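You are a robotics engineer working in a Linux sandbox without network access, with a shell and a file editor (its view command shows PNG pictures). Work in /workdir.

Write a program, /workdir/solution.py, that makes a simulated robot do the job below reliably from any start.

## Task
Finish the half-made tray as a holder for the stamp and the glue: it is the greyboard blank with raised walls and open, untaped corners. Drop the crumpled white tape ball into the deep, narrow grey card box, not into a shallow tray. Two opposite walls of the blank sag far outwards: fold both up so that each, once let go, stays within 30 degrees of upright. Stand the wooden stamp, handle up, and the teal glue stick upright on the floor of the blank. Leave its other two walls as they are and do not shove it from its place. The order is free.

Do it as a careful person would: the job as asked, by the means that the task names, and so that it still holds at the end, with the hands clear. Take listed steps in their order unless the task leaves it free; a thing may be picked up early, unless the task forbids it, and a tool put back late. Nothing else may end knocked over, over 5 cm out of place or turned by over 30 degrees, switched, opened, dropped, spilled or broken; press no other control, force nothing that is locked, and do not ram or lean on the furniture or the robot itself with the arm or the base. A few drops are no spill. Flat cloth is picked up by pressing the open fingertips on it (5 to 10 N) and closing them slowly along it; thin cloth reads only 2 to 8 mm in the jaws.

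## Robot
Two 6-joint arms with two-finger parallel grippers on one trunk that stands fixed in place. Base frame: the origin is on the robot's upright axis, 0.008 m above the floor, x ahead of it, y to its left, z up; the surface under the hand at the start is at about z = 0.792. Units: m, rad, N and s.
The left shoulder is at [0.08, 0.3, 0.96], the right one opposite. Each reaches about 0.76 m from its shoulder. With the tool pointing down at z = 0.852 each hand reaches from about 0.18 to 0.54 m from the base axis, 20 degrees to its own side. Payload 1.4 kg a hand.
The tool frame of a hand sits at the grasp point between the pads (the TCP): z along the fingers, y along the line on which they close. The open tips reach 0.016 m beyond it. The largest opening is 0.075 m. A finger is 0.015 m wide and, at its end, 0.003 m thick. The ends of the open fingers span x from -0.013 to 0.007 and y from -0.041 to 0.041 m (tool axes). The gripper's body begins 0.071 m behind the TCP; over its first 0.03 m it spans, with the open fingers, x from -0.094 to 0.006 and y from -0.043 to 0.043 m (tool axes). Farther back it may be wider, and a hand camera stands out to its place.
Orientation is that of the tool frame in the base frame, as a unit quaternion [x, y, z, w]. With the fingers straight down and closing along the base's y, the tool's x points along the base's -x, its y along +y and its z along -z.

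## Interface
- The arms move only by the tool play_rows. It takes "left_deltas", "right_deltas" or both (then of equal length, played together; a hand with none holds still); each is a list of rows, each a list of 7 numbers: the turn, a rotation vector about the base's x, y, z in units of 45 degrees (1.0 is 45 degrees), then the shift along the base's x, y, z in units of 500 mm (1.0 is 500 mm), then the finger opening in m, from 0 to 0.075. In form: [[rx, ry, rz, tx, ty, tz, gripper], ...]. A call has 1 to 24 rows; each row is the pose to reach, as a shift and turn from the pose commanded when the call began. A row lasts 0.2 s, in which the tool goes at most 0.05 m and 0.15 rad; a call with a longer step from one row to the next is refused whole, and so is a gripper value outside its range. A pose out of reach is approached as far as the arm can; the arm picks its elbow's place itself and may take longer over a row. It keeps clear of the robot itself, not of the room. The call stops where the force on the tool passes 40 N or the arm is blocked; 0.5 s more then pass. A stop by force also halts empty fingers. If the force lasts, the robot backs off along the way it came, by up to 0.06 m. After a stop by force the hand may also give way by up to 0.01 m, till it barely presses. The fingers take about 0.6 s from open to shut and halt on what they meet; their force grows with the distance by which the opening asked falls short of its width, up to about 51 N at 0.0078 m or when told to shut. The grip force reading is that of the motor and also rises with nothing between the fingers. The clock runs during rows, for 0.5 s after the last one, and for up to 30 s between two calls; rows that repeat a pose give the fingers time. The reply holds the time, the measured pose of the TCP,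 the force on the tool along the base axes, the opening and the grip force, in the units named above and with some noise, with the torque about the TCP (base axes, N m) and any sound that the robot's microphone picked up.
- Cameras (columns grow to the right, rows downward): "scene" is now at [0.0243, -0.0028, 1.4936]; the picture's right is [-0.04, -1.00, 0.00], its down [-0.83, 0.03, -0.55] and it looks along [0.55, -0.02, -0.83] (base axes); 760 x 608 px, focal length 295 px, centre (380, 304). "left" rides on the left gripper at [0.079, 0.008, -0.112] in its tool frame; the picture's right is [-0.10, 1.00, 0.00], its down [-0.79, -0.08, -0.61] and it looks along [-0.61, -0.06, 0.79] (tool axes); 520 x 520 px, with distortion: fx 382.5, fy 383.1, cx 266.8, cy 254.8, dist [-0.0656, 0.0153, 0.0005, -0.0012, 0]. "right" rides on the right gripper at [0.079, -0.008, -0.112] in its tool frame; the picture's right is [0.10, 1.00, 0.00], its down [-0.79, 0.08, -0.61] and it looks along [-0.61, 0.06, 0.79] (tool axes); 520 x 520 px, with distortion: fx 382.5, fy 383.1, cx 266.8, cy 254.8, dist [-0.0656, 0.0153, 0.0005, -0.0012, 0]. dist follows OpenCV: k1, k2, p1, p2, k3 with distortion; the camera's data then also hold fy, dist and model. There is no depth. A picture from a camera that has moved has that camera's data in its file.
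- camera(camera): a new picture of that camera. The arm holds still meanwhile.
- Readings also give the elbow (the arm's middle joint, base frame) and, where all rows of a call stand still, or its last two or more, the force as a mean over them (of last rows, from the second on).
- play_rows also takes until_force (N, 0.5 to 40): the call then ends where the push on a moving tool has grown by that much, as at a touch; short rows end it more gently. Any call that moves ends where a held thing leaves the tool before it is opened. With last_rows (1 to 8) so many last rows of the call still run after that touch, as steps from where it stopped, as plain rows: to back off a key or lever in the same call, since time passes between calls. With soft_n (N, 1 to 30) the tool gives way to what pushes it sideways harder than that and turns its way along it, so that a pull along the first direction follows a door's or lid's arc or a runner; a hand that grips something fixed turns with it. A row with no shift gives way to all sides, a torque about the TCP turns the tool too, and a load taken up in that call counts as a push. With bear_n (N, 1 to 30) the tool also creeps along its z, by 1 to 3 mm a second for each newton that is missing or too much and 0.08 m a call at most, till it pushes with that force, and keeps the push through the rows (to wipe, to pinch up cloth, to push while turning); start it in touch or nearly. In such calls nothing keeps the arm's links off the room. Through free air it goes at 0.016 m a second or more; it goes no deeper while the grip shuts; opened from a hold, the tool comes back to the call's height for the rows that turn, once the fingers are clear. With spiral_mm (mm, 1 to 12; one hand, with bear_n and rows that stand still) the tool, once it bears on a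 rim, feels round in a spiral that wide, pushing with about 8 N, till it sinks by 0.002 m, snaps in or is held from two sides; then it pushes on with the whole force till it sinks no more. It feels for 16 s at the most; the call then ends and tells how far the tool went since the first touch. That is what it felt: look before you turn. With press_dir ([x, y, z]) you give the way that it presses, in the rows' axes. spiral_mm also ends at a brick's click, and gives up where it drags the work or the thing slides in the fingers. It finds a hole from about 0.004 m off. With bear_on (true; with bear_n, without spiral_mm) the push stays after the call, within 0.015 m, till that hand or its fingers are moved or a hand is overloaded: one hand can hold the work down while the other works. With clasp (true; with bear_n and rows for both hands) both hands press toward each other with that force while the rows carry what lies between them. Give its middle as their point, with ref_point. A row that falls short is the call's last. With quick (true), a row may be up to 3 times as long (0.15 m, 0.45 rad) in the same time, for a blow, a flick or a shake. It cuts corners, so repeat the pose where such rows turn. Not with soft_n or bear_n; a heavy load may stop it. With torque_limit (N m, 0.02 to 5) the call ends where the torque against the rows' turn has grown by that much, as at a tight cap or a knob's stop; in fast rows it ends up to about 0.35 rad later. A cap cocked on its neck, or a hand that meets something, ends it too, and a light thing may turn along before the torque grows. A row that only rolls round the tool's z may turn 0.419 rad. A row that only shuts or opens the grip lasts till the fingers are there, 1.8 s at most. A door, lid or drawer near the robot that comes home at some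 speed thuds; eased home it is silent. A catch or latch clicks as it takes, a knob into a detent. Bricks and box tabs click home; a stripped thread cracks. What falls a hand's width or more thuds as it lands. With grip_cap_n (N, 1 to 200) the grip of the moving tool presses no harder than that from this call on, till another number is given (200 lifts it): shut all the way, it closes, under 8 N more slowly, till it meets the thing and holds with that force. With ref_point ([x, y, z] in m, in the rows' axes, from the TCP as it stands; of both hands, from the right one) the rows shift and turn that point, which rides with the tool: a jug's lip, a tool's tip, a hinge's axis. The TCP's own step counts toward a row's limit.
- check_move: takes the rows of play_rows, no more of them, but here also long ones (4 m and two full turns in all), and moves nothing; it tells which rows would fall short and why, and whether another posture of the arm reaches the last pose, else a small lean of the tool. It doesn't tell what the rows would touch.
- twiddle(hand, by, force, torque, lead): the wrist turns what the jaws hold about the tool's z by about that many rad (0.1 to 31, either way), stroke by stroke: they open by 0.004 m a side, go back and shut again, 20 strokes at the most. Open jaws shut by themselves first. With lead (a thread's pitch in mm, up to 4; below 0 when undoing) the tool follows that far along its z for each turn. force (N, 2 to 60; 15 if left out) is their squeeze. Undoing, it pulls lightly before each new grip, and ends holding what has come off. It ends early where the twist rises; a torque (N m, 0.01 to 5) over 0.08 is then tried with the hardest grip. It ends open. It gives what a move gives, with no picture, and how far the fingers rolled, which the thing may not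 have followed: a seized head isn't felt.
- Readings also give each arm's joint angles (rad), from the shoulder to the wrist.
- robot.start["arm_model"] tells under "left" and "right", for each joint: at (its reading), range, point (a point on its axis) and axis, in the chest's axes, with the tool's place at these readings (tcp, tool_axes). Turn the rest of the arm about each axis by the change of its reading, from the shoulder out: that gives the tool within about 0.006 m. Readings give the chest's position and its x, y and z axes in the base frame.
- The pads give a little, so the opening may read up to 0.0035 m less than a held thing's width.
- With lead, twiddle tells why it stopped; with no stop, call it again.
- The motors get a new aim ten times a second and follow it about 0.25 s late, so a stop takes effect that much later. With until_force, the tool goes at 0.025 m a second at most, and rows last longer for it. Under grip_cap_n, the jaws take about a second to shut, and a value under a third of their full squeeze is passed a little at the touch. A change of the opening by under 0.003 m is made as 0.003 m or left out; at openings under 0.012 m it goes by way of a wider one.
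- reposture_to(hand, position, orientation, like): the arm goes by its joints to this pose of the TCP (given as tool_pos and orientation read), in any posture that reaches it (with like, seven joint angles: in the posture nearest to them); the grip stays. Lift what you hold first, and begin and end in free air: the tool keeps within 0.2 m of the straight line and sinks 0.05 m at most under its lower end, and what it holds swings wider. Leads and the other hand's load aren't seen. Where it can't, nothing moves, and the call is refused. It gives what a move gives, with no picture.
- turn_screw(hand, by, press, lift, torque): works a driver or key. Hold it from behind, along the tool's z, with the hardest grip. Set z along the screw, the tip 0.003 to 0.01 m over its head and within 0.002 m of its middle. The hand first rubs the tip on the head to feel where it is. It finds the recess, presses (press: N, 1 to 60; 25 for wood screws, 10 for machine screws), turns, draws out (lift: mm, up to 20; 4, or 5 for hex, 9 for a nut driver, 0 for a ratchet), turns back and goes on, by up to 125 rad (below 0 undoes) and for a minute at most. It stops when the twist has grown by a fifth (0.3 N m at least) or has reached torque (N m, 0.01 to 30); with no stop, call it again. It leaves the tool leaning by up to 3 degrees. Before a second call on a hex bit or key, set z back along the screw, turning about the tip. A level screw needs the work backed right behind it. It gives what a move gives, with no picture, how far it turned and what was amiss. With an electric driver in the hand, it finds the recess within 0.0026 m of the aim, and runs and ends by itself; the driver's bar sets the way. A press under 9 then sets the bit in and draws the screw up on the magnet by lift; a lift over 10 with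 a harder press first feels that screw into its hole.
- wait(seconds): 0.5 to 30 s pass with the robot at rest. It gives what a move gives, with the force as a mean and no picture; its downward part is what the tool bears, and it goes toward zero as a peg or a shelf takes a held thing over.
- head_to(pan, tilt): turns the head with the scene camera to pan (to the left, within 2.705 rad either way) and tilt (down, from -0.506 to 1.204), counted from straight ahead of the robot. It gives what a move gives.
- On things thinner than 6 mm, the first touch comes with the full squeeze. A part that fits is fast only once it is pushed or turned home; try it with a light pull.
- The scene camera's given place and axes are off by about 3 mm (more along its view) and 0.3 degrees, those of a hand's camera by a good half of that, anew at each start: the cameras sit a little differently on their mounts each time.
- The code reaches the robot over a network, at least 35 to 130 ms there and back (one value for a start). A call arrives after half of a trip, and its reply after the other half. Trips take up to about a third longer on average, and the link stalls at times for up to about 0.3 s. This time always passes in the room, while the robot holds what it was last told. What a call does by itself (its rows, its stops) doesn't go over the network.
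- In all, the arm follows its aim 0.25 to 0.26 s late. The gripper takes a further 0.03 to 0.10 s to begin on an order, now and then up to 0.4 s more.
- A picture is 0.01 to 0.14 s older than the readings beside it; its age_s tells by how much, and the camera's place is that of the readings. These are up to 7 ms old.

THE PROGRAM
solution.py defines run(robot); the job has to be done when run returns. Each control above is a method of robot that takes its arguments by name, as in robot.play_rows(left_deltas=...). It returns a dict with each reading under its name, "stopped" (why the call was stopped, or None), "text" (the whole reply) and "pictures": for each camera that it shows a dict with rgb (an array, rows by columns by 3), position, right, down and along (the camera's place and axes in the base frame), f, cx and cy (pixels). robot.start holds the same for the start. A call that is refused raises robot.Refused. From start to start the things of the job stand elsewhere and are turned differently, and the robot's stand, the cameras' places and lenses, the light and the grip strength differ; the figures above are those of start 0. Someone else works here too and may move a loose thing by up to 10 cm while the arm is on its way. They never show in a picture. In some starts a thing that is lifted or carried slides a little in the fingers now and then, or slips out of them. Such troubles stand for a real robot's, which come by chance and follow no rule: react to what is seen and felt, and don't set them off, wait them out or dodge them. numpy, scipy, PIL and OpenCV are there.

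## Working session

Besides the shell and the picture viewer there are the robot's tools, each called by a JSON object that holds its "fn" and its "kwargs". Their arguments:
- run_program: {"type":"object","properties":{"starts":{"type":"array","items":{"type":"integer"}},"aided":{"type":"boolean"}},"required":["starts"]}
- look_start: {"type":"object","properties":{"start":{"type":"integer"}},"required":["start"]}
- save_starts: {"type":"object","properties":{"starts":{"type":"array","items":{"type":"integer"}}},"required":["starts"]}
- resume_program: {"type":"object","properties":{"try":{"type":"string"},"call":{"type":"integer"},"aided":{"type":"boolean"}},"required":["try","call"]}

Start 0 reads:
t: 0.0
left_tool_pos: [0.3972, 0.2994, 0.8855]
left_orientation: [0.005, 1.0, 0.003, 0.001]
left_ft_force: [-0.3, 0.0, -0.5]
left_ft_torque: [0.01, -0.01, 0.01]
left_opening: 0.075
left_finger_force: 0.1
left_joint angles: [0.005, 0.466, 0.0, 1.627, 1.047, 1.578, -0.005]
left_elbow: [0.198, 0.299, 1.196]
right_tool_pos: [0.3971, -0.3029, 0.8845]
right_orientation: [0.0, 1.0, -0.003, 0.001]
right_ft_force: [-0.7, 0.0, -0.5]
right_ft_torque: [-0.02, 0.0, 0.02]
right_opening: 0.075
right_finger_force: 0.0
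right_joint angles: [-0.005, 0.466, 0.0, 1.63, 1.044, 1.576, -0.005]
right_elbow: [0.1989, -0.301, 1.1958]
chest position: [0.0, 0.0, 0.9602]
chest axes: [[1.0, 0.0, 0.0], [0.0, 1.0, 0.0], [0.0, 0.0, 1.0]]
head pan, tilt: [-0.04, 0.988]
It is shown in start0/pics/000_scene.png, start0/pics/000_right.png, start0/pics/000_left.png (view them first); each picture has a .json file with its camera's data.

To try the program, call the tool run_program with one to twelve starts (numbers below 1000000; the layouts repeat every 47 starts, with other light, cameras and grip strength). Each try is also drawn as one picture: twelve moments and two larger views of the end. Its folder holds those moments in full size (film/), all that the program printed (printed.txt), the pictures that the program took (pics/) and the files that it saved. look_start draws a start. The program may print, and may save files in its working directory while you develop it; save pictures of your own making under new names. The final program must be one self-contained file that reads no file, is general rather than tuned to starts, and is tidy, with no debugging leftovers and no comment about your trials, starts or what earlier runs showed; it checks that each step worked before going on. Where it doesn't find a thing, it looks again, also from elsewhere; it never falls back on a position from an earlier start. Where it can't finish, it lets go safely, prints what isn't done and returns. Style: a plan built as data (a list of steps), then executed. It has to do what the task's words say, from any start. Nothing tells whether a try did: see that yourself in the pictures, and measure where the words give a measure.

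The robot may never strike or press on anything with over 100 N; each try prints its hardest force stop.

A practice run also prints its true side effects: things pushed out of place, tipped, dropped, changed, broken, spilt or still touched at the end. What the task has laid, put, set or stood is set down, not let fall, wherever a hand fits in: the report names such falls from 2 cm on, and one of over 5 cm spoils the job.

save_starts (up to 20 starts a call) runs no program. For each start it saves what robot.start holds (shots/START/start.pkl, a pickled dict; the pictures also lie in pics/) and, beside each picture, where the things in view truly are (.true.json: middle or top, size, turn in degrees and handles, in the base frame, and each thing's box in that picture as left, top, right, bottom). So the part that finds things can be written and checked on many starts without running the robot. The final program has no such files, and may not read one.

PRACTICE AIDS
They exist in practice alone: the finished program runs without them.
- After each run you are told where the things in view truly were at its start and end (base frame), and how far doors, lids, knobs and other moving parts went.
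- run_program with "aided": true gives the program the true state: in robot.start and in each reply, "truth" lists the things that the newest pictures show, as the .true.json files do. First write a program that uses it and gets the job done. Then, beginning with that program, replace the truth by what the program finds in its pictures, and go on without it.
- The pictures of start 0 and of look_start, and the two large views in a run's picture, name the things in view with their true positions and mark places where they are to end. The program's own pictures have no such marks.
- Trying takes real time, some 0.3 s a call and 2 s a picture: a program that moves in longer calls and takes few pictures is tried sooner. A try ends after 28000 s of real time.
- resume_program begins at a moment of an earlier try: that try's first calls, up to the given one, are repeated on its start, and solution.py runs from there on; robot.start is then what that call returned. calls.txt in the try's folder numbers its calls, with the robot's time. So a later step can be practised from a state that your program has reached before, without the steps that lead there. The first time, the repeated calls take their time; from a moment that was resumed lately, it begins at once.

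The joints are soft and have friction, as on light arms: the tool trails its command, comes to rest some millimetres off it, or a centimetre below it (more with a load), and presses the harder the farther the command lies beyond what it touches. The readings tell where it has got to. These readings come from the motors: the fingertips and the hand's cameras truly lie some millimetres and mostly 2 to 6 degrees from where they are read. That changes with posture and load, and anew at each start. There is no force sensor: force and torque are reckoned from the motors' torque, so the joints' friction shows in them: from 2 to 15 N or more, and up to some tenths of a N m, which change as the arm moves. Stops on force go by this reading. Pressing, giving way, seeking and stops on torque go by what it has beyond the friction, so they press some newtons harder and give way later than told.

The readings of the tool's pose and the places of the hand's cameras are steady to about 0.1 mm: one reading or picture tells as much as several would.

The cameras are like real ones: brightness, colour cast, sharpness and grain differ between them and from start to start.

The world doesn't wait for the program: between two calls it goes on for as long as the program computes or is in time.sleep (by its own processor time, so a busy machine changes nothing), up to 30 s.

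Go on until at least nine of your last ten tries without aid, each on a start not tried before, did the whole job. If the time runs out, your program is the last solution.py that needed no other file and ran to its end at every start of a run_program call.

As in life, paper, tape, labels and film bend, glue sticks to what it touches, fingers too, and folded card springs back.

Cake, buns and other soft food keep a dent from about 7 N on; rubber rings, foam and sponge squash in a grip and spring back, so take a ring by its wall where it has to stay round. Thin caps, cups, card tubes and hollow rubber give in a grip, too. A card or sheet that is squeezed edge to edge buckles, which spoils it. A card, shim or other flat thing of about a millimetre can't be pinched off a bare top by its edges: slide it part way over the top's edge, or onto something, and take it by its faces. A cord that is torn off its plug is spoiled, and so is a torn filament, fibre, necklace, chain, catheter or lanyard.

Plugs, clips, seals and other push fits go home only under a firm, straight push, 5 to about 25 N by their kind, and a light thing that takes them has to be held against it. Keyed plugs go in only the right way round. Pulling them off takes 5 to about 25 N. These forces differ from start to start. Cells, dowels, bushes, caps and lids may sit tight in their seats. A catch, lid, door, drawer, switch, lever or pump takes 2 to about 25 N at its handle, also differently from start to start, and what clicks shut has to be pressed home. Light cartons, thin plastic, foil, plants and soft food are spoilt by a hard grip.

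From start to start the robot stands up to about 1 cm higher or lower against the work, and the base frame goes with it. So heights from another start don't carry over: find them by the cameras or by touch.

```bash
cd /workdir; ls -laR . | head -50; cat start0/pics/*.json; nproc; free -g; python3 -c "import cv2, scipy, numpy; print(cv2.__version__, scipy.__version__, numpy.__version__)"; pip list 2>/dev/null | head -80
```

```text
.:
total 16
drwxr-xr-x  4 agent agent 4096 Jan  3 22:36 .
drwxr-xr-x 22 root  root  4096 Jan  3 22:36 ..
drwxr-xr-x  2 agent agent 4096 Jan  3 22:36 pics
drwxr-xr-x  3 agent agent 4096 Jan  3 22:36 start0

./pics:
total 8
drwxr-xr-x 2 agent agent 4096 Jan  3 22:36 .
drwxr-xr-x 4 agent agent 4096 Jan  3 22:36 ..

./start0:
total 12
drwxr-xr-x 3 agent agent 4096 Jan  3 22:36 .
drwxr-xr-x 4 agent agent 4096 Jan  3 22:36 ..
drwxr-xr-x 2 agent agent 4096 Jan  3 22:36 pics

./start0/pics:
total 1320
drwxr-xr-x 2 agent agent   4096 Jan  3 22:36 .
drwxr-xr-x 3 agent agent   4096 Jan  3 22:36 ..
-rw-r--r-- 1 agent agent    277 Jan  1  1970 000_left.json
-rw-r--r-- 1 agent agent 384160 Jan  1  1970 000_left.png
-rw-r--r-- 1 agent agent    279 Jan  1  1970 000_right.json
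-rw-r--r-- 1 agent agent 324914 Jan  1  1970 000_right.png
-rw-r--r-- 1 agent agent    197 Jan  1  1970 000_scene.json
-rw-r--r-- 1 agent agent 614488 Jan  1  1970 000_scene.png
{"position": [0.3181, 0.308, 0.9964], "right": [0.1078, 0.9941, 0.0067], "down": [0.7843, -0.0892, 0.6138], "along": [0.6109, -0.0609, -0.7894], "f": 382.5, "cx": 266.8, "cy": 254.8, "fy": 383.1, "dist": [-0.0656, 0.0153, 0.0005, -0.0012, 0], "model": "radial", "age_s": 0.035}{"position": [0.3179, -0.3092, 0.9962], "right": [-0.0971, 0.9953, -0.0061], "down": [0.7852, 0.0804, 0.6139], "along": [0.6115, 0.0548, -0.7894], "f": 382.5, "cx": 266.8, "cy": 254.8, "fy": 383.1, "dist": [-0.0656, 0.0153, 0.0005, -0.0012, 0], "model": "radial", "age_s": 0.044}{"position": [0.0243, -0.0028, 1.4936], "right": [-0.04, -0.9992, 0.0], "down": [-0.8341, 0.0334, -0.5506], "along": [0.5501, -0.022, -0.8348], "f": 295.2, "cx": 380.0, "cy": 304.0, "age_s": 0.035}2
               total        used        free      shared  buff/cache   available
Mem:               3           0           3           0           0           3
Swap:              0           0           0
4.12.0 1.16.1 2.3.5
```

View /workdir/start0/pics/000_scene.png

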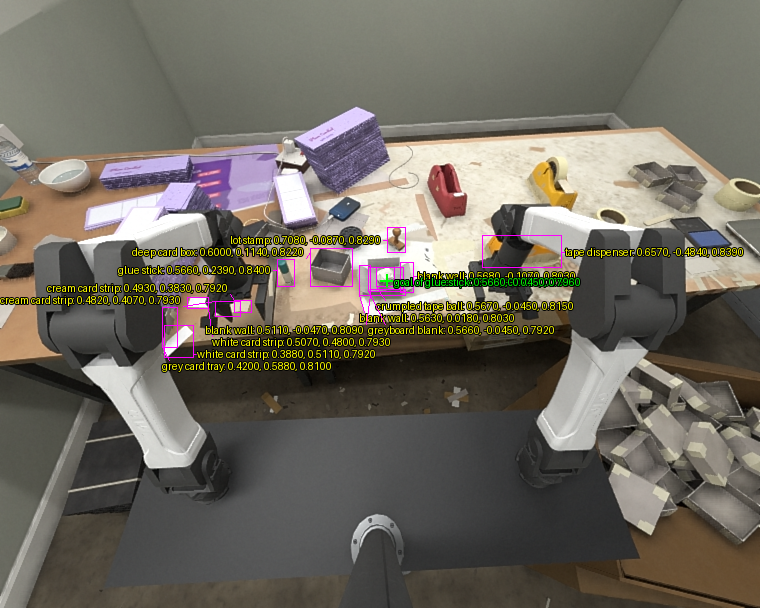

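View /workdir/start0/pics/000_right.png

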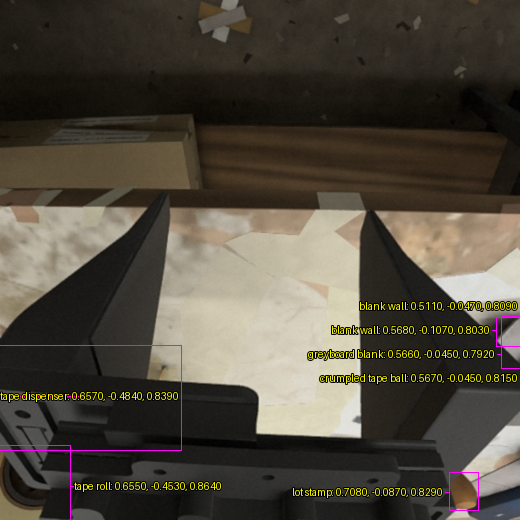

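View /workdir/start0/pics/000_left.png

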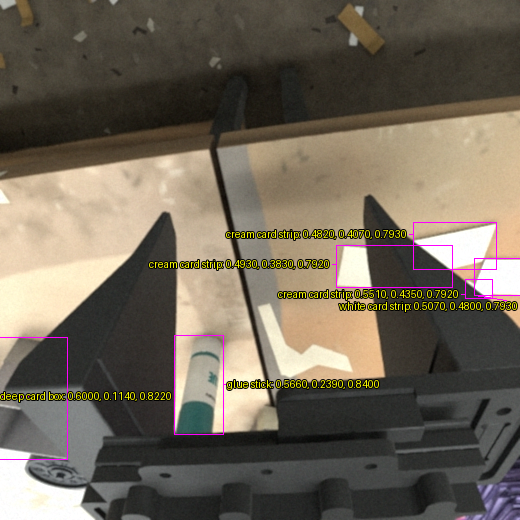

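{"fn": "save_starts", "kwargs": {"starts": [0,1,2,3,4,5,6,7,8,9,10,11,12,13,14,15,16,17,18,19]}}

```text
shots/0: start.pkl, pics/000_scene.true.json, pics/000_right.true.json, pics/000_left.true.json
shots/1: start.pkl, pics/000_scene.true.json, pics/000_right.true.json, pics/000_left.true.json
shots/2: start.pkl, pics/000_scene.true.json, pics/000_right.true.json, pics/000_left.true.json
shots/3: start.pkl, pics/000_scene.true.json, pics/000_right.true.json, pics/000_left.true.json
shots/4: start.pkl, pics/000_scene.true.json, pics/000_right.true.json, pics/000_left.true.json
shots/5: start.pkl, pics/000_scene.true.json, pics/000_right.true.json, pics/000_left.true.json
shots/6: start.pkl, pics/000_scene.true.json, pics/000_right.true.json, pics/000_left.true.json
shots/7: start.pkl, pics/000_scene.true.json, pics/000_right.true.json, pics/000_left.true.json
shots/8: start.pkl, pics/000_scene.true.json, pics/000_right.true.json, pics/000_left.true.json
shots/9: start.pkl, pics/000_scene.true.json, pics/000_right.true.json, pics/000_left.true.json
shots/10: start.pkl, pics/000_scene.true.json, pics/000_right.true.json, pics/000_left.true.json
shots/11: start.pkl, pics/000_scene.true.json, pics/000_right.true.json, pics/000_left.true.json
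shots/12: start.pkl, pics/000_scene.true.json, pics/000_right.true.json, pics/000_left.true.json
shots/13: start.pkl, pics/000_scene.true.json, pics/000_right.true.json, pics/000_left.true.json
shots/14: start.pkl, pics/000_scene.true.json, pics/000_right.true.json, pics/000_left.true.json
shots/15: start.pkl, pics/000_scene.true.json, pics/000_right.true.json, pics/000_left.true.json
shots/16: start.pkl, pics/000_scene.true.json, pics/000_right.true.json, pics/000_left.true.json
shots/17: start.pkl, pics/000_scene.true.json, pics/000_right.true.json, pics/000_left.true.json
shots/18: start.pkl, pics/000_scene.true.json, pics/000_right.true.json, pics/000_left.true.json
shots/19: start.pkl, pics/000_scene.true.json, pics/000_right.true.json, pics/000_left.true.json
```

```bash
cd /workdir; ls shots/0 shots/0/pics; cat shots/0/pics/000_scene.true.json; echo; python3 -c "
import pickle
s=pickle.load(open('shots/0/start.pkl','rb'))
for k,v in s.items():
    if k=='pictures':
        for c,p in v.items(): print(c,{a:(b if a!='rgb' else b.shape) for a,b in p.items()})
    else: print(k,':',v)
"
```

```text
shots/0:
pics
start.pkl

shots/0/pics:
000_left.json
000_left.png
000_left.true.json
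000_right.json
000_right.png
000_right.true.json
000_scene.json
000_scene.png
000_scene.true.json
{"time_s": 0.0, "things": [{"name": "crumpled tape ball", "centre": [0.567, -0.045, 0.815], "size": [0.054, 0.053, 0.044], "yaw": -86.0, "tilt": 0, "foot_top_z": [0.793, 0.838], "box": [376, 267, 394, 286]}, {"name": "deep card box", "centre": [0.6, 0.114, 0.822], "size": [0.095, 0.075, 0.06], "yaw": 71.0, "tilt": 0, "foot_top_z": [0.792, 0.852], "box": [310, 248, 352, 286]}, {"name": "blank wall", "centre": [0.568, -0.107, 0.803], "handles": [[0.569, -0.115, 0.81]], "moves": "turns", "axis": [-1.0, -0.04, 0.0], "pivot": [0.568, -0.094, 0.793], "now": 39.2, "shut_open": [0.0, 90.0], "box": [400, 262, 413, 292]}, {"name": "blank wall", "centre": [0.563, 0.018, 0.803], "handles": [[0.563, 0.026, 0.81]], "moves": "turns", "axis": [1.0, 0.04, 0.0], "pivot": [0.564, 0.004, 0.793], "now": 39.2, "shut_open": [0.0, 90.0], "box": [359, 265, 370, 295]}, {"name": "lot stamp", "centre": [0.708, -0.087, 0.829], "size": [0.056, 0.029, 0.075], "yaw": -135.0, "tilt": 0, "foot_top_z": [0.792, 0.867], "box": [387, 227, 405, 252]}, {"name": "greyboard blank", "centre": [0.566, -0.045, 0.792], "size": [0.098, 0.098, 0.002], "yaw": -88.0, "tilt": 0, "foot_top_z": [0.792, 0.793], "box": [368, 267, 403, 291]}, {"name": "glue stick", "centre": [0.566, 0.239, 0.84], "size": [0.025, 0.024, 0.097], "yaw": -166.0, "tilt": 0, "foot_top_z": [0.792, 0.889], "box": [277, 259, 294, 286]}, {"name": "cream card strip", "centre": [0.493, 0.383, 0.792], "size": [0.083, 0.051, 0.001], "yaw": -86.0, "tilt": 0, "foot_top_z": [0.792, 0.793], "box": [234, 300, 251, 312]}, {"name": "cream card strip", "centre": [0.482, 0.407, 0.793], "size": [0.077, 0.043, 0.001], "yaw": -86.0, "tilt": 0, "foot_top_z": [0.793, 0.794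], "box": [215, 301, 240, 316]}, {"name": "cream card strip", "centre": [0.551, 0.435, 0.792], "size": [0.055, 0.089, 0.001], "yaw": -86.0, "tilt": 0, "foot_top_z": [0.792, 0.793]}, {"name": "white card strip", "centre": [0.507, 0.48, 0.793], "size": [0.075, 0.044, 0.001], "yaw": -86.0, "tilt": 1, "foot_top_z": [0.791, 0.794], "box": [187, 297, 208, 308]}, {"name": "white card strip", "centre": [0.388, 0.511, 0.792], "size": [0.075, 0.089, 0.001], "yaw": -86.0, "tilt": 0, "foot_top_z": [0.792, 0.793], "box": [164, 325, 193, 357]}, {"name": "blank wall", "centre": [0.511, -0.047, 0.809], "handles": [[0.508, -0.047, 0.819]], "moves": "turns", "axis": [-0.04, 1.0, 0.0], "pivot": [0.517, -0.047, 0.793], "now": 73.1, "shut_open": [0.0, 90.0], "box": [370, 289, 405, 295]}, {"name": "tape roll", "centre": [0.655, -0.453, 0.864], "moves": "turns", "axis": [1.0, 0.08, 0.0], "pivot": [0.655, -0.453, 0.864], "now": -0.0, "shut_open": [0.0, 360.0]}, {"name": "grey card tray", "centre": [0.42, 0.588, 0.81], "size": [0.101, 0.101, 0.035], "yaw": -178.0, "tilt": 1, "foot_top_z": [0.792, 0.828], "box": [162, 307, 177, 347]}, {"name": "tape dispenser", "centre": [0.657, -0.484, 0.839], "size": [0.214, 0.086, 0.094], "yaw": -86.0, "tilt": 0, "foot_top_z": [0.792, 0.886], "box": [482, 235, 561, 267]}]}
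stopped : None
text : t: 0.0
left_tool_pos: [0.3972, 0.2994, 0.8855]
left_orientation: [0.005, 1.0, 0.003, 0.001]
left_ft_force: [-0.3, 0.0, -0.5]
left_ft_torque: [0.01, -0.01, 0.01]
left_opening: 0.075
left_finger_force: 0.1
left_joint angles: [0.005, 0.466, 0.0, 1.627, 1.047, 1.578, -0.005]
left_elbow: [0.198, 0.299, 1.196]
right_tool_pos: [0.3971, -0.3029, 0.8845]
right_orientation: [0.0, 1.0, -0.003, 0.001]
right_ft_force: [-0.7, 0.0, -0.5]
right_ft_torque: [-0.02, 0.0, 0.02]
right_opening: 0.075
right_finger_force: 0.0
right_joint angles: [-0.005, 0.466, 0.0, 1.63, 1.044, 1.576, -0.005]
right_elbow: [0.1989, -0.301, 1.1958]
chest position: [0.0, 0.0, 0.9602]
chest axes: [[1.0, 0.0, 0.0], [0.0, 1.0, 0.0], [0.0, 0.0, 1.0]]
head pan, tilt: [-0.04, 0.988]
t : 0.0
left_tool_pos : [0.3972, 0.2994, 0.8855]
left_orientation : [0.005, 1.0, 0.003, 0.001]
left_ft_force : [-0.3, 0.0, -0.5]
left_ft_torque : [0.01, -0.01, 0.01]
left_opening : 0.075
left_finger_force : 0.1
left_joint angles : [0.005, 0.466, 0.0, 1.627, 1.047, 1.578, -0.005]
left_elbow : [0.198, 0.299, 1.196]
right_tool_pos : [0.3971, -0.3029, 0.8845]
right_orientation : [0.0, 1.0, -0.003, 0.001]
right_ft_force : [-0.7, 0.0, -0.5]
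right_ft_torque : [-0.02, 0.0, 0.02]
right_opening : 0.075
right_finger_force : 0.0
right_joint angles : [-0.005, 0.466, 0.0, 1.63, 1.044, 1.576, -0.005]
right_elbow : [0.1989, -0.301, 1.1958]
chest position : [0.0, 0.0, 0.9602]
chest axes : [[1.0, 0.0, 0.0], [0.0, 1.0, 0.0], [0.0, 0.0, 1.0]]
head pan, tilt : [-0.04, 0.988]
scene {'position': array([ 0.0243, -0.0028,  1.4936]), 'right': array([-0.04  , -0.9992,  0.    ]), 'down': array([-0.8341,  0.0334, -0.5506]), 'along': array([ 0.5501, -0.022 , -0.8348]), 'f': 295.2, 'cx': 380.0, 'cy': 304.0, 'age_s': 0.035, 'rgb': (608, 760, 3)}
right {'position': array([ 0.3179, -0.3092,  0.9962]), 'right': array([-0.0971,  0.9953, -0.0061]), 'down': array([0.7852, 0.0804, 0.6139]), 'along': array([ 0.6115,  0.0548, -0.7894]), 'f': 382.5, 'cx': 266.8, 'cy': 254.8, 'fy': 383.1, 'dist': array([-0.0656,  0.0153,  0.0005, -0.0012,  0.    ]), 'model': 'radial', 'age_s': 0.044, 'rgb': (520, 520, 3)}
left {'position': array([0.3181, 0.308 , 0.9964]), 'right': array([0.1078, 0.9941, 0.0067]), 'down': array([ 0.7843, -0.0892,  0.6138]), 'along': array([ 0.6109, -0.0609, -0.7894]), 'f': 382.5, 'cx': 266.8, 'cy': 254.8, 'fy': 383.1, 'dist': array([-0.0656,  0.0153,  0.0005, -0.0012,  0.    ]), 'model': 'radial', 'age_s': 0.035, 'rgb': (520, 520, 3)}
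arm_model : {'left': {'at': [0.00489, 0.46513, 0.0, 1.62752, 1.04737, 1.57708, -0.00471], 'range': [[-2.58309, 3.01942], [-1.53589, 2.05949], [0.0, 0.0], [0.03491, 3.05433], [-1.53589, 1.53589], [0.03491, 3.10669], [-2.05949, 2.05949]], 'point': [[0.06, 0.3, -0.0409], [0.08, 0.2999, 0.0], [0.08, 0.2999, 0.0], [0.1984, 0.2993, 0.2359], [0.4407, 0.2981, 0.1658], [0.4803, 0.298, 0.0919], [0.4409, 0.2984, 0.0565]], 'axis': [[0.0, 0.0, -1.0], [0.0048, 1.0, 0.0], [0.0, 0.0, 0.0], [0.0048, 1.0, 0.0], [0.0048, 1.0, 0.0], [1.0, -0.0048, 0.0016], [-0.0016, -0.0063, 1.0]], 'slides': [False, False, False, False, False, False, False], 'tcp': [0.3971, 0.2996, -0.0745], 'tool_axes': [[-1.0, 0.0096, -0.0016], [0.0096, 0.9999, 0.0063], [0.0016, 0.0063, -1.0]]}, 'right': {'at': [-0.00489, 0.46653, 0.0, 1.62961, 1.04406, 1.5769, -0.00541], 'range': [[-2.58309, 3.01942], [-1.53589, 2.05949], [0.0, 0.0], [0.03491, 3.05433], [-1.53589, 1.53589], [0.03491, 3.10669], [-2.05949, 2.05949]], 'point': [[0.06, -0.3, -0.0409], [0.08, -0.3001, 0.0], [0.08, -0.3001, 0.0], [0.1988, -0.3007, 0.2358], [0.4408, -0.3019, 0.1648], [0.4804, -0.3021, 0.0909], [0.441, -0.3021, 0.0555]], 'axis': [[0.0, 0.0, 1.0], [0.0049, 1.0, 0.0], [0.0, 0.0, 0.0], [0.0049, 1.0, 0.0], [0.0049, 1.0, 0.0], [-1.0, 0.0049, -0.0014], [0.0014, -0.006, -1.0]], 'slides': [False, False, False, False, False, False, False], 'tcp': [0.3971, -0.3029, -0.0755], 'tool_axes': [[-1.0, -0.0004, -0.0014], [-0.0004, 1.0, -0.006], [0.0014, -0.006, -1.0]]}}
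```

{"fn": "save_starts", "kwargs": {"starts": [20,21,22,23,24,25,26,27,28,29,30,31,32,33,34]}}

```text
shots/20: start.pkl, pics/000_scene.true.json, pics/000_right.true.json, pics/000_left.true.json
shots/21: start.pkl, pics/000_scene.true.json, pics/000_right.true.json, pics/000_left.true.json
shots/22: start.pkl, pics/000_scene.true.json, pics/000_right.true.json, pics/000_left.true.json
shots/23: start.pkl, pics/000_scene.true.json, pics/000_right.true.json, pics/000_left.true.json
shots/24: start.pkl, pics/000_scene.true.json, pics/000_right.true.json, pics/000_left.true.json
shots/25: start.pkl, pics/000_scene.true.json, pics/000_right.true.json, pics/000_left.true.json
shots/26: start.pkl, pics/000_scene.true.json, pics/000_right.true.json, pics/000_left.true.json
shots/27: start.pkl, pics/000_scene.true.json, pics/000_right.true.json, pics/000_left.true.json
shots/28: start.pkl, pics/000_scene.true.json, pics/000_right.true.json, pics/000_left.true.json
shots/29: start.pkl, pics/000_scene.true.json, pics/000_right.true.json, pics/000_left.true.json
shots/30: start.pkl, pics/000_scene.true.json, pics/000_right.true.json, pics/000_left.true.json
shots/31: start.pkl, pics/000_scene.true.json, pics/000_right.true.json, pics/000_left.true.json
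shots/32: start.pkl, pics/000_scene.true.json, pics/000_right.true.json, pics/000_left.true.json
shots/33: start.pkl, pics/000_scene.true.json, pics/000_right.true.json, pics/000_left.true.json
shots/34: start.pkl, pics/000_scene.true.json, pics/000_right.true.json, pics/000_left.true.json
```

```bash
cd /workdir; cat > tab.py <<'E'
import json,pickle,sys
for s in range(35):
    T=json.load(open(f'shots/{s}/pics/000_scene.true.json'))['things']
    st=pickle.load(open(f'shots/{s}/start.pkl','rb'))
    print('---',s,st['head pan, tilt'],st['left_tool_pos'],st['right_tool_pos'],st['pictures']['scene']['f'],st['pictures']['left']['f'])
    oth=[]
    for t in T:
        if t['name'] in('crumpled tape ball','deep card box','lot stamp','greyboard blank','glue stick'):
            print('  ',t['name'],t['centre'],t['size'],t['yaw'],t['tilt'],t['foot_top_z'])
        elif t['name']=='blank wall': print('     wall',t['pivot'],t['handles'],t['now'])
        else: oth.append((t['name'],t['centre'][:2]))
    print('   ',[o for o in oth if 'strip' not in o[0]])
E
python3 tab.py | head -190
```

```text
--- 0 [-0.04, 0.988] [0.3972, 0.2994, 0.8855] [0.3971, -0.3029, 0.8845] 295.2 382.5
   crumpled tape ball [0.567, -0.045, 0.815] [0.054, 0.053, 0.044] -86.0 0 [0.793, 0.838]
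   deep card box [0.6, 0.114, 0.822] [0.095, 0.075, 0.06] 71.0 0 [0.792, 0.852]
     wall [0.568, -0.094, 0.793] [[0.569, -0.115, 0.81]] 39.2
     wall [0.564, 0.004, 0.793] [[0.563, 0.026, 0.81]] 39.2
   lot stamp [0.708, -0.087, 0.829] [0.056, 0.029, 0.075] -135.0 0 [0.792, 0.867]
   greyboard blank [0.566, -0.045, 0.792] [0.098, 0.098, 0.002] -88.0 0 [0.792, 0.793]
   glue stick [0.566, 0.239, 0.84] [0.025, 0.024, 0.097] -166.0 0 [0.792, 0.889]
     wall [0.517, -0.047, 0.793] [[0.508, -0.047, 0.819]] 73.1
    [('tape roll', [0.655, -0.453]), ('grey card tray', [0.42, 0.588]), ('tape dispenser', [0.657, -0.484])]
--- 1 [-0.199, 0.984] [0.3936, 0.3026, 0.8896] [0.3963, -0.303, 0.8844] 327.4 382.5
   crumpled tape ball [0.612, -0.089, 0.833] [0.054, 0.053, 0.044] -94.0 0 [0.811, 0.855]
   deep card box [0.648, 0.157, 0.839] [0.095, 0.075, 0.06] 157.0 0 [0.809, 0.869]
     wall [0.606, -0.138, 0.811] [[0.604, -0.159, 0.827]] 39.2
     wall [0.616, -0.041, 0.811] [[0.618, -0.019, 0.827]] 39.2
   lot stamp [0.579, -0.226, 0.847] [0.056, 0.029, 0.075] 176.0 0 [0.809, 0.884]
   greyboard blank [0.611, -0.089, 0.81] [0.098, 0.098, 0.002] -96.0 0 [0.809, 0.811]
   glue stick [0.636, 0.066, 0.858] [0.025, 0.024, 0.097] 121.0 0 [0.809, 0.906]
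     wall [0.562, -0.085, 0.811] [[0.554, -0.084, 0.836]] 73.1
    [('grey card tray', [0.554, 0.557]), ('tape roll', [0.642, -0.506]), ('tape dispenser', [0.64, -0.537])]
--- 2 [0.339, 0.773] [0.3965, 0.3, 0.885] [0.3971, -0.3014, 0.8841] 296.5 382.5
   crumpled tape ball [0.597, 0.044, 0.831] [0.054, 0.053, 0.044] -83.0 0 [0.809, 0.854]
   deep card box [0.605, 0.259, 0.838] [0.095, 0.075, 0.06] -115.0 0 [0.808, 0.868]
     wall [0.6, -0.005, 0.809] [[0.602, -0.026, 0.826]] 39.2
     wall [0.592, 0.093, 0.809] [[0.591, 0.114, 0.826]] 39.2
   lot stamp [0.637, -0.122, 0.845] [0.056, 0.029, 0.075] -50.0 0 [0.808, 0.883]
   greyboard blank [0.596, 0.044, 0.808] [0.098, 0.098, 0.002] -85.0 0 [0.808, 0.809]
   glue stick [0.584, 0.351, 0.856] [0.025, 0.024, 0.097] 154.0 0 [0.808, 0.905]
     wall [0.547, 0.04, 0.809] [[0.539, 0.039, 0.835]] 73.1
    [('tape roll', [0.701, -0.36]), ('tape dispenser', [0.704, -0.392])]
--- 3 [0.04, 0.763] [0.3921, 0.2993, 0.8909] [0.3968, -0.3022, 0.8844] 302.0 382.5
   crumpled tape ball [0.59, -0.085, 0.818] [0.054, 0.053, 0.044] -95.0 0 [0.795, 0.84]
   deep card box [0.631, 0.054, 0.824] [0.095, 0.075, 0.06] -160.0 0 [0.794, 0.854]
     wall [0.583, -0.133, 0.795] [[0.58, -0.155, 0.812]] 39.2
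     wall [0.596, -0.036, 0.795] [[0.598, -0.015, 0.812]] 39.2
   lot stamp [0.616, -0.273, 0.831] [0.056, 0.029, 0.075] -136.0 0 [0.794, 0.869]
   greyboard blank [0.589, -0.085, 0.795] [0.098, 0.098, 0.002] -97.0 0 [0.794, 0.795]
   glue stick [0.501, 0.025, 0.842] [0.025, 0.024, 0.097] 7.0 0 [0.794, 0.891]
     wall [0.541, -0.078, 0.795] [[0.532, -0.077, 0.821]] 73.1
    [('tape roll', [0.608, -0.502]), ('tape dispenser', [0.605, -0.534]), ('grey card tray', [0.552, 0.563])]
--- 4 [0.147, 0.75] [0.3976, 0.3029, 0.8857] [0.3978, -0.3027, 0.8845] 289.8 382.5
   crumpled tape ball [0.55, -0.102, 0.819] [0.054, 0.053, 0.044] -93.0 0 [0.796, 0.841]
   deep card box [0.661, 0.095, 0.825] [0.095, 0.075, 0.06] 160.0 0 [0.795, 0.855]
     wall [0.544, -0.151, 0.796] [[0.542, -0.172, 0.813]] 39.2
     wall [0.553, -0.053, 0.796] [[0.555, -0.032, 0.813]] 39.2
   lot stamp [0.618, -0.199, 0.832] [0.056, 0.029, 0.075] 45.0 0 [0.795, 0.87]
   greyboard blank [0.549, -0.102, 0.796] [0.098, 0.098, 0.002] -95.0 0 [0.795, 0.796]
   glue stick [0.46, 0.125, 0.843] [0.025, 0.024, 0.097] 123.0 0 [0.795, 0.892]
     wall [0.5, -0.098, 0.796] [[0.491, -0.097, 0.822]] 73.1
     wall [0.597, -0.106, 0.796] [[0.606, -0.107, 0.822]] 73.1
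    [('grey card tray', [0.487, 0.544]), ('tape roll', [0.583, -0.518])]
--- 5 [0.112, 0.698] [0.3975, 0.3008, 0.8845] [0.3933, -0.2975, 0.884] 389.5 382.5
   crumpled tape ball [0.569, -0.008, 0.823] [0.054, 0.053, 0.044] -90.0 0 [0.801, 0.845]
   deep card box [0.612, 0.227, 0.829] [0.095, 0.075, 0.06] 3.0 0 [0.799, 0.859]
     wall [0.566, -0.057, 0.801] [[0.565, -0.079, 0.817]] 39.2
     wall [0.57, 0.041, 0.801] [[0.571, 0.062, 0.817]] 39.2
   lot stamp [0.657, -0.152, 0.837] [0.056, 0.029, 0.075] -111.0 0 [0.799, 0.874]
   greyboard blank [0.568, -0.008, 0.8] [0.098, 0.098, 0.002] -92.0 0 [0.799, 0.801]
   glue stick [0.601, 0.115, 0.848] [0.025, 0.024, 0.097] -83.0 0 [0.799, 0.896]
     wall [0.519, -0.006, 0.801] [[0.51, -0.006, 0.826]] 73.1
     wall [0.617, -0.01, 0.801] [[0.625, -0.011, 0.826]] 73.1
    [('tape roll', [0.622, -0.422]), ('tape dispenser', [0.622, -0.454]), ('grey card tray', [0.753, 0.33])]
--- 6 [-0.075, 0.845] [0.3978, 0.2997, 0.8856] [0.3979, -0.3001, 0.8839] 376.6 382.5
   crumpled tape ball [0.609, 0.005, 0.823] [0.054, 0.053, 0.044] -89.0 0 [0.8, 0.845]
   deep card box [0.662, 0.208, 0.829] [0.095, 0.075, 0.06] 79.0 0 [0.799, 0.859]
     wall [0.607, -0.044, 0.8] [[0.607, -0.065, 0.817]] 39.2
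     wall [0.609, 0.054, 0.8] [[0.609, 0.076, 0.817]] 39.2
   lot stamp [0.581, -0.162, 0.836] [0.056, 0.029, 0.075] -50.0 0 [0.799, 0.874]
   greyboard blank [0.608, 0.005, 0.8] [0.098, 0.098, 0.002] -91.0 0 [0.799, 0.8]
   glue stick [0.581, 0.301, 0.847] [0.025, 0.024, 0.097] -9.0 0 [0.799, 0.896]
     wall [0.559, 0.006, 0.8] [[0.55, 0.006, 0.826]] 73.1
    [('tape roll', [0.675, -0.407]), ('tape dispenser', [0.675, -0.439])]
--- 7 [0.103, 0.899] [0.3979, 0.2964, 0.8847] [0.3976, -0.2999, 0.8847] 298.4 382.5
   crumpled tape ball [0.594, -0.137, 0.831] [0.054, 0.053, 0.044] -95.0 0 [0.809, 0.853]
   deep card box [0.658, 0.019, 0.837] [0.095, 0.075, 0.06] -24.0 0 [0.807, 0.867]
     wall [0.587, -0.186, 0.809] [[0.585, -0.207, 0.825]] 39.2
     wall [0.6, -0.088, 0.809] [[0.603, -0.067, 0.825]] 39.2
   lot stamp [0.667, -0.254, 0.845] [0.056, 0.029, 0.075] 163.0 0 [0.807, 0.882]
   greyboard blank [0.594, -0.137, 0.808] [0.098, 0.098, 0.002] -97.0 0 [0.807, 0.809]
   glue stick [0.502, 0.154, 0.856] [0.025, 0.024, 0.097] 69.0 0 [0.807, 0.904]
     wall [0.545, -0.131, 0.809] [[0.536, -0.13, 0.835]] 73.1
     wall [0.642, -0.143, 0.809] [[0.651, -0.144, 0.835]] 73.1
    [('grey card tray', [0.556, 0.511]), ('tape dispenser', [0.609, -0.586])]
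--- 8 [0.038, 0.778] [0.3965, 0.2994, 0.8852] [0.3967, -0.2995, 0.8841] 349.9 382.5
   crumpled tape ball [0.586, -0.109, 0.828] [0.054, 0.053, 0.044] -96.0 0 [0.806, 0.85]
   deep card box [0.668, 0.161, 0.834] [0.095, 0.075, 0.06] -85.0 0 [0.804, 0.864]
     wall [0.578, -0.157, 0.806] [[0.575, -0.178, 0.822]] 39.2
     wall [0.592, -0.06, 0.806] [[0.595, -0.039, 0.822]] 39.2
   lot stamp [0.663, -0.142, 0.842] [0.056, 0.029, 0.075] 54.0 0 [0.804, 0.879]
   greyboard blank [0.585, -0.109, 0.805] [0.098, 0.098, 0.002] -98.0 0 [0.804, 0.806]
   glue stick [0.506, 0.041, 0.853] [0.025, 0.024, 0.097] -80.0 0 [0.804, 0.901]
     wall [0.536, -0.102, 0.806] [[0.528, -0.101, 0.831]] 73.1
    [('grey card tray', [0.556, 0.54]), ('tape roll', [0.598, -0.526])]
--- 9 [-0.054, 0.815] [0.3967, 0.2991, 0.8853] [0.3982, -0.2986, 0.884] 285.4 382.5
   crumpled tape ball [0.552, -0.08, 0.833] [0.054, 0.053, 0.044] -92.0 0 [0.811, 0.856]
   deep card box [0.6, 0.135, 0.84] [0.095, 0.075, 0.06] 89.0 0 [0.81, 0.87]
     wall [0.548, -0.129, 0.811] [[0.546, -0.15, 0.828]] 39.2
     wall [0.555, -0.031, 0.811] [[0.557, -0.01, 0.828]] 39.2
   lot stamp [0.673, -0.114, 0.847] [0.056, 0.029, 0.075] -14.0 0 [0.81, 0.885]
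   greyboard blank [0.551, -0.08, 0.81] [0.098, 0.098, 0.002] -94.0 0 [0.81, 0.811]
   glue stick [0.53, 0.03, 0.858] [0.025, 0.024, 0.097] 97.0 0 [0.81, 0.907]
     wall [0.502, -0.076, 0.811] [[0.494, -0.075, 0.837]] 73.1
     wall [0.6, -0.083, 0.811] [[0.609, -0.084, 0.837]] 73.1
    [('tape roll', [0.592, -0.495]), ('grey card tray', [0.481, 0.566])]
--- 10 [-0.012, 0.962] [0.3979, 0.3, 0.8853] [0.3983, -0.2998, 0.8842] 301.0 382.5
   crumpled tape ball [0.582, -0.035, 0.83] [0.054, 0.053, 0.044] -91.0 0 [0.807, 0.852]
   deep card box [0.627, 0.147, 0.836] [0.095, 0.075, 0.06] 131.0 0 [0.806, 0.866]
     wall [0.578, -0.084, 0.807] [[0.577, -0.105, 0.824]] 39.2
     wall [0.584, 0.014, 0.807] [[0.585, 0.036, 0.824]] 39.2
   lot stamp [0.735, -0.212, 0.843] [0.056, 0.029, 0.075] -18.0 0 [0.806, 0.881]
   greyboard blank [0.581, -0.035, 0.807] [0.098, 0.098, 0.002] -93.0 0 [0.806, 0.807]
   glue stick [0.464, 0.168, 0.854] [0.025, 0.024, 0.097] -104.0 0 [0.806, 0.903]
     wall [0.532, -0.032, 0.807] [[0.524, -0.032, 0.833]] 73.1
     wall [0.63, -0.038, 0.807] [[0.639, -0.038, 0.833]] 73.1
    [('tape roll', [0.63, -0.449]), ('tape dispenser', [0.629, -0.481]), ('grey card tray', [0.498, 0.609])]
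--- 11 [0.215, 0.698] [0.3999, 0.3016, 0.8853] [0.397, -0.2994, 0.8846] 323.9 382.5
   crumpled tape ball [0.567, -0.073, 0.815] [0.054, 0.053, 0.044] -96.0 0 [0.793, 0.838]
   deep card box [0.636, 0.194, 0.822] [0.095, 0.075, 0.06] -55.0 0 [0.792, 0.852]
     wall [0.559, -0.121, 0.793] [[0.556, -0.143, 0.81]] 39.2
     wall [0.572, -0.024, 0.793] [[0.575, -0.003, 0.81]] 39.2
   lot stamp [0.676, -0.222, 0.829] [0.056, 0.029, 0.075] -124.0 0 [0.792, 0.867]
   greyboard blank [0.566, -0.073, 0.792] [0.098, 0.098, 0.002] -98.0 0 [0.792, 0.793]
   glue stick [0.471, 0.165, 0.84] [0.025, 0.024, 0.097] 131.0 0 [0.792, 0.889]
     wall [0.517, -0.066, 0.793] [[0.509, -0.065, 0.819]] 73.1
    [('tape roll', [0.581, -0.49]), ('tape dispenser', [0.578, -0.522]), ('grey card tray', [0.533, 0.576])]
--- 12 [0.154, 0.756] [0.3973, 0.3027, 0.8852] [0.3979, -0.3035, 0.8839] 362.0 382.5
   crumpled tape ball [0.634, -0.025, 0.829] [0.054, 0.053, 0.044] -87.0 0 [0.806, 0.851]
   deep card box [0.627, 0.139, 0.835] [0.095, 0.075, 0.06] 126.0 0 [0.805, 0.865]
     wall [0.633, -0.074, 0.806] [[0.634, -0.096, 0.823]] 39.2
     wall [0.632, 0.024, 0.806] [[0.632, 0.045, 0.823]] 39.2
   lot stamp [0.685, -0.166, 0.842] [0.056, 0.029, 0.075] 46.0 0 [0.805, 0.88]
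   greyboard blank [0.633, -0.025, 0.806] [0.098, 0.098, 0.002] -89.0 0 [0.805, 0.806]
   glue stick [0.51, 0.073, 0.853] [0.025, 0.024, 0.097] 161.0 0 [0.805, 0.902]
     wall [0.584, -0.026, 0.806] [[0.575, -0.026, 0.832]] 73.1
    [('grey card tray', [0.504, 0.611]), ('tape roll', [0.711, -0.436]), ('tape dispenser', [0.712, -0.467]), ('grey card tray', [0.798, 0.323])]
--- 13 [0.122, 0.977] [0.3988, 0.2998, 0.8861] [0.3982, -0.3008, 0.884] 329.1 382.5
   crumpled tape ball [0.575, -0.086, 0.821] [0.054, 0.053, 0.044] -94.0 0 [0.798, 0.843]
   deep card box [0.628, 0.184, 0.827] [0.095, 0.075, 0.06] 13.0 0 [0.797, 0.857]
     wall [0.569, -0.135, 0.798] [[0.567, -0.156, 0.815]] 39.2
     wall [0.579, -0.037, 0.798] [[0.582, -0.016, 0.815]] 39.2
   lot stamp [0.681, -0.203, 0.834] [0.056, 0.029, 0.075] 72.0 0 [0.797, 0.872]
   greyboard blank [0.574, -0.086, 0.798] [0.098, 0.098, 0.002] -96.0 0 [0.797, 0.798]
   glue stick [0.635, 0.036, 0.845] [0.025, 0.024, 0.097] 172.0 0 [0.797, 0.894]
     wall [0.526, -0.081, 0.798] [[0.517, -0.08, 0.824]] 73.1
    [('tape roll', [0.603, -0.503]), ('grey card tray', [0.522, 0.561]), ('tape dispenser', [0.601, -0.534])]
--- 14 [-0.806, 0.724] [0.3984, 0.3025, 0.8878] [0.3959, -0.3002, 0.8867] 364.8 382.5
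   crumpled tape ball [0.385, -0.462, 0.822] [0.054, 0.053, 0.044] -131.0 0 [0.799, 0.844]
   deep card box [0.482, -0.31, 0.828] [0.095, 0.075, 0.06] -153.0 0 [0.798, 0.858]
     wall [0.418, -0.425, 0.799] [[0.432, -0.41, 0.816]] 39.2
   greyboard blank [0.384, -0.461, 0.799] [0.098, 0.098, 0.002] -133.0 0 [0.798, 0.799]
   glue stick [0.516, -0.221, 0.846] [0.025, 0.024, 0.097] -132.0 0 [0.798, 0.895]
     wall [0.348, -0.428, 0.799] [[0.342, -0.422, 0.825]] 73.1
     wall [0.42, -0.495, 0.799] [[0.426, -0.501, 0.825]] 73.1
     wall [0.613, -0.484, 0.799] [[0.602, -0.456, 0.799]] 0.0
    [('black tape spool', [0.572, -0.507]), ('spoilt blank', [0.633, -0.535]), ('grey card tray', [0.745, -0.326]), ('grey card tray', [0.733, 0.086])]
--- 15 [-0.016, 0.695] [0.3967, 0.3023, 0.885] [0.3966, -0.2992, 0.8842] 369.5 382.5
   crumpled tape ball [0.618, -0.066, 0.815] [0.054, 0.053, 0.044] -91.0 0 [0.793, 0.838]
   deep card box [0.667, 0.191, 0.822] [0.095, 0.075, 0.06] -68.0 0 [0.792, 0.852]
     wall [0.614, -0.116, 0.793] [[0.613, -0.137, 0.81]] 39.2
     wall [0.619, -0.018, 0.793] [[0.621, 0.004, 0.81]] 39.2
   lot stamp [0.673, -0.259, 0.829] [0.056, 0.029, 0.075] -45.0 0 [0.792, 0.867]
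   greyboard blank [0.617, -0.067, 0.792] [0.098, 0.098, 0.002] -93.0 0 [0.792, 0.793]
   glue stick [0.512, 0.148, 0.84] [0.025, 0.024, 0.097] -56.0 0 [0.792, 0.889]
     wall [0.568, -0.064, 0.793] [[0.559, -0.063, 0.819]] 73.1
    [('grey card tray', [0.533, 0.577]), ('tape roll', [0.666, -0.481])]
--- 16 [0.147, 0.944] [0.3978, 0.2981, 0.8854] [0.3967, -0.2996, 0.8844] 380.0 382.5
   crumpled tape ball [0.588, -0.03, 0.833] [0.054, 0.053, 0.044] -89.0 0 [0.811, 0.856]
   deep card box [0.64, 0.17, 0.84] [0.095, 0.075, 0.06] -107.0 0 [0.81, 0.87]
     wall [0.587, -0.079, 0.811] [[0.587, -0.101, 0.828]] 39.2
     wall [0.588, 0.019, 0.811] [[0.588, 0.04, 0.828]] 39.2
   lot stamp [0.685, -0.128, 0.847] [0.056, 0.029, 0.075] -40.0 0 [0.81, 0.885]
   greyboard blank [0.587, -0.03, 0.81] [0.098, 0.098, 0.002] -91.0 0 [0.81, 0.811]
   glue stick [0.549, 0.111, 0.858] [0.025, 0.024, 0.097] -141.0 0 [0.81, 0.907]
     wall [0.538, -0.03, 0.811] [[0.53, -0.03, 0.837]] 73.1
    [('tape roll', [0.655, -0.442]), ('tape dispenser', [0.656, -0.474]), ('grey card tray', [0.474, 0.609])]
--- 17 [0.185, 0.97] [0.3969, 0.3012, 0.8851] [0.3962, -0.2997, 0.8844] 303.9 382.5
   crumpled tape ball [0.608, -0.08, 0.83] [0.054, 0.053, 0.044] -88.0 0 [0.808, 0.853]
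   deep card box [0.64, 0.189, 0.837] [0.095, 0.075, 0.06] -151.0 0 [0.807, 0.867]
     wall [0.607, -0.129, 0.808] [[0.607, -0.15, 0.825]] 39.2
     wall [0.608, -0.031, 0.808] [[0.608, -0.009, 0.825]] 39.2
   lot stamp [0.761, -0.126, 0.844] [0.056, 0.029, 0.075] 77.0 0 [0.807, 0.882]
   greyboard blank [0.607, -0.08, 0.807] [0.098, 0.098, 0.002] -90.0 0 [0.807, 0.808]
   glue stick [0.585, 0.032, 0.855] [0.025, 0.024, 0.097] -28.0 0 [0.807, 0.904]
     wall [0.558, -0.079, 0.808] [[0.55, -0.079, 0.834]] 73.1
     wall [0.656, -0.08, 0.808] [[0.665, -0.08, 0.834]] 73.1
    [('grey card tray', [0.494, 0.559]), ('tape roll', [0.676, -0.492])]
--- 18 [0.124, 0.806] [0.3964, 0.2969, 0.885] [0.3981, -0.3031, 0.8843] 331.2 382.5
   crumpled tape ball [0.607, -0.108, 0.83] [0.054, 0.053, 0.044] -92.0 0 [0.808, 0.852]
   deep card box [0.682, 0.095, 0.836] [0.095, 0.075, 0.06] -164.0 0 [0.806, 0.866]
     wall [0.602, -0.157, 0.808] [[0.601, -0.178, 0.824]] 39.2Traceback (most recent call last):
  File "/workdir/tab.py", line 10, in <module>
    elif t['name']=='blank wall': print('     wall',t['pivot'],t['handles'],t['now'])
                                  ~~~~~^^^^^^^^^^^^^^^^^^^^^^^^^^^^^^^^^^^^^^^^^^^^^^
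BrokenPipeError: [Errno 32] Broken pipe
```

```bash
cd /workdir; cat > mont.py <<'E'
import pickle,cv2,numpy as np,sys
ims=[]
for s in range(int(sys.argv[1]),int(sys.argv[2])):
    st=pickle.load(open(f'shots/{s}/start.pkl','rb'))
    im=st['pictures']['scene']['rgb'][190:350,240:520,::-1]
    im=cv2.resize(im,None,fx=2.4,fy=2.4,interpolation=cv2.INTER_CUBIC)
    cv2.putText(im,str(s),(5,25),0,0.9,(0,0,255),2)
    ims.append(im)
cv2.imwrite('pics/m.png',np.vstack([np.hstack(ims[i:i+3]) for i in range(0,len(ims),3)]))
E
python3 mont.py 0 12
```

```text
(no output)
```

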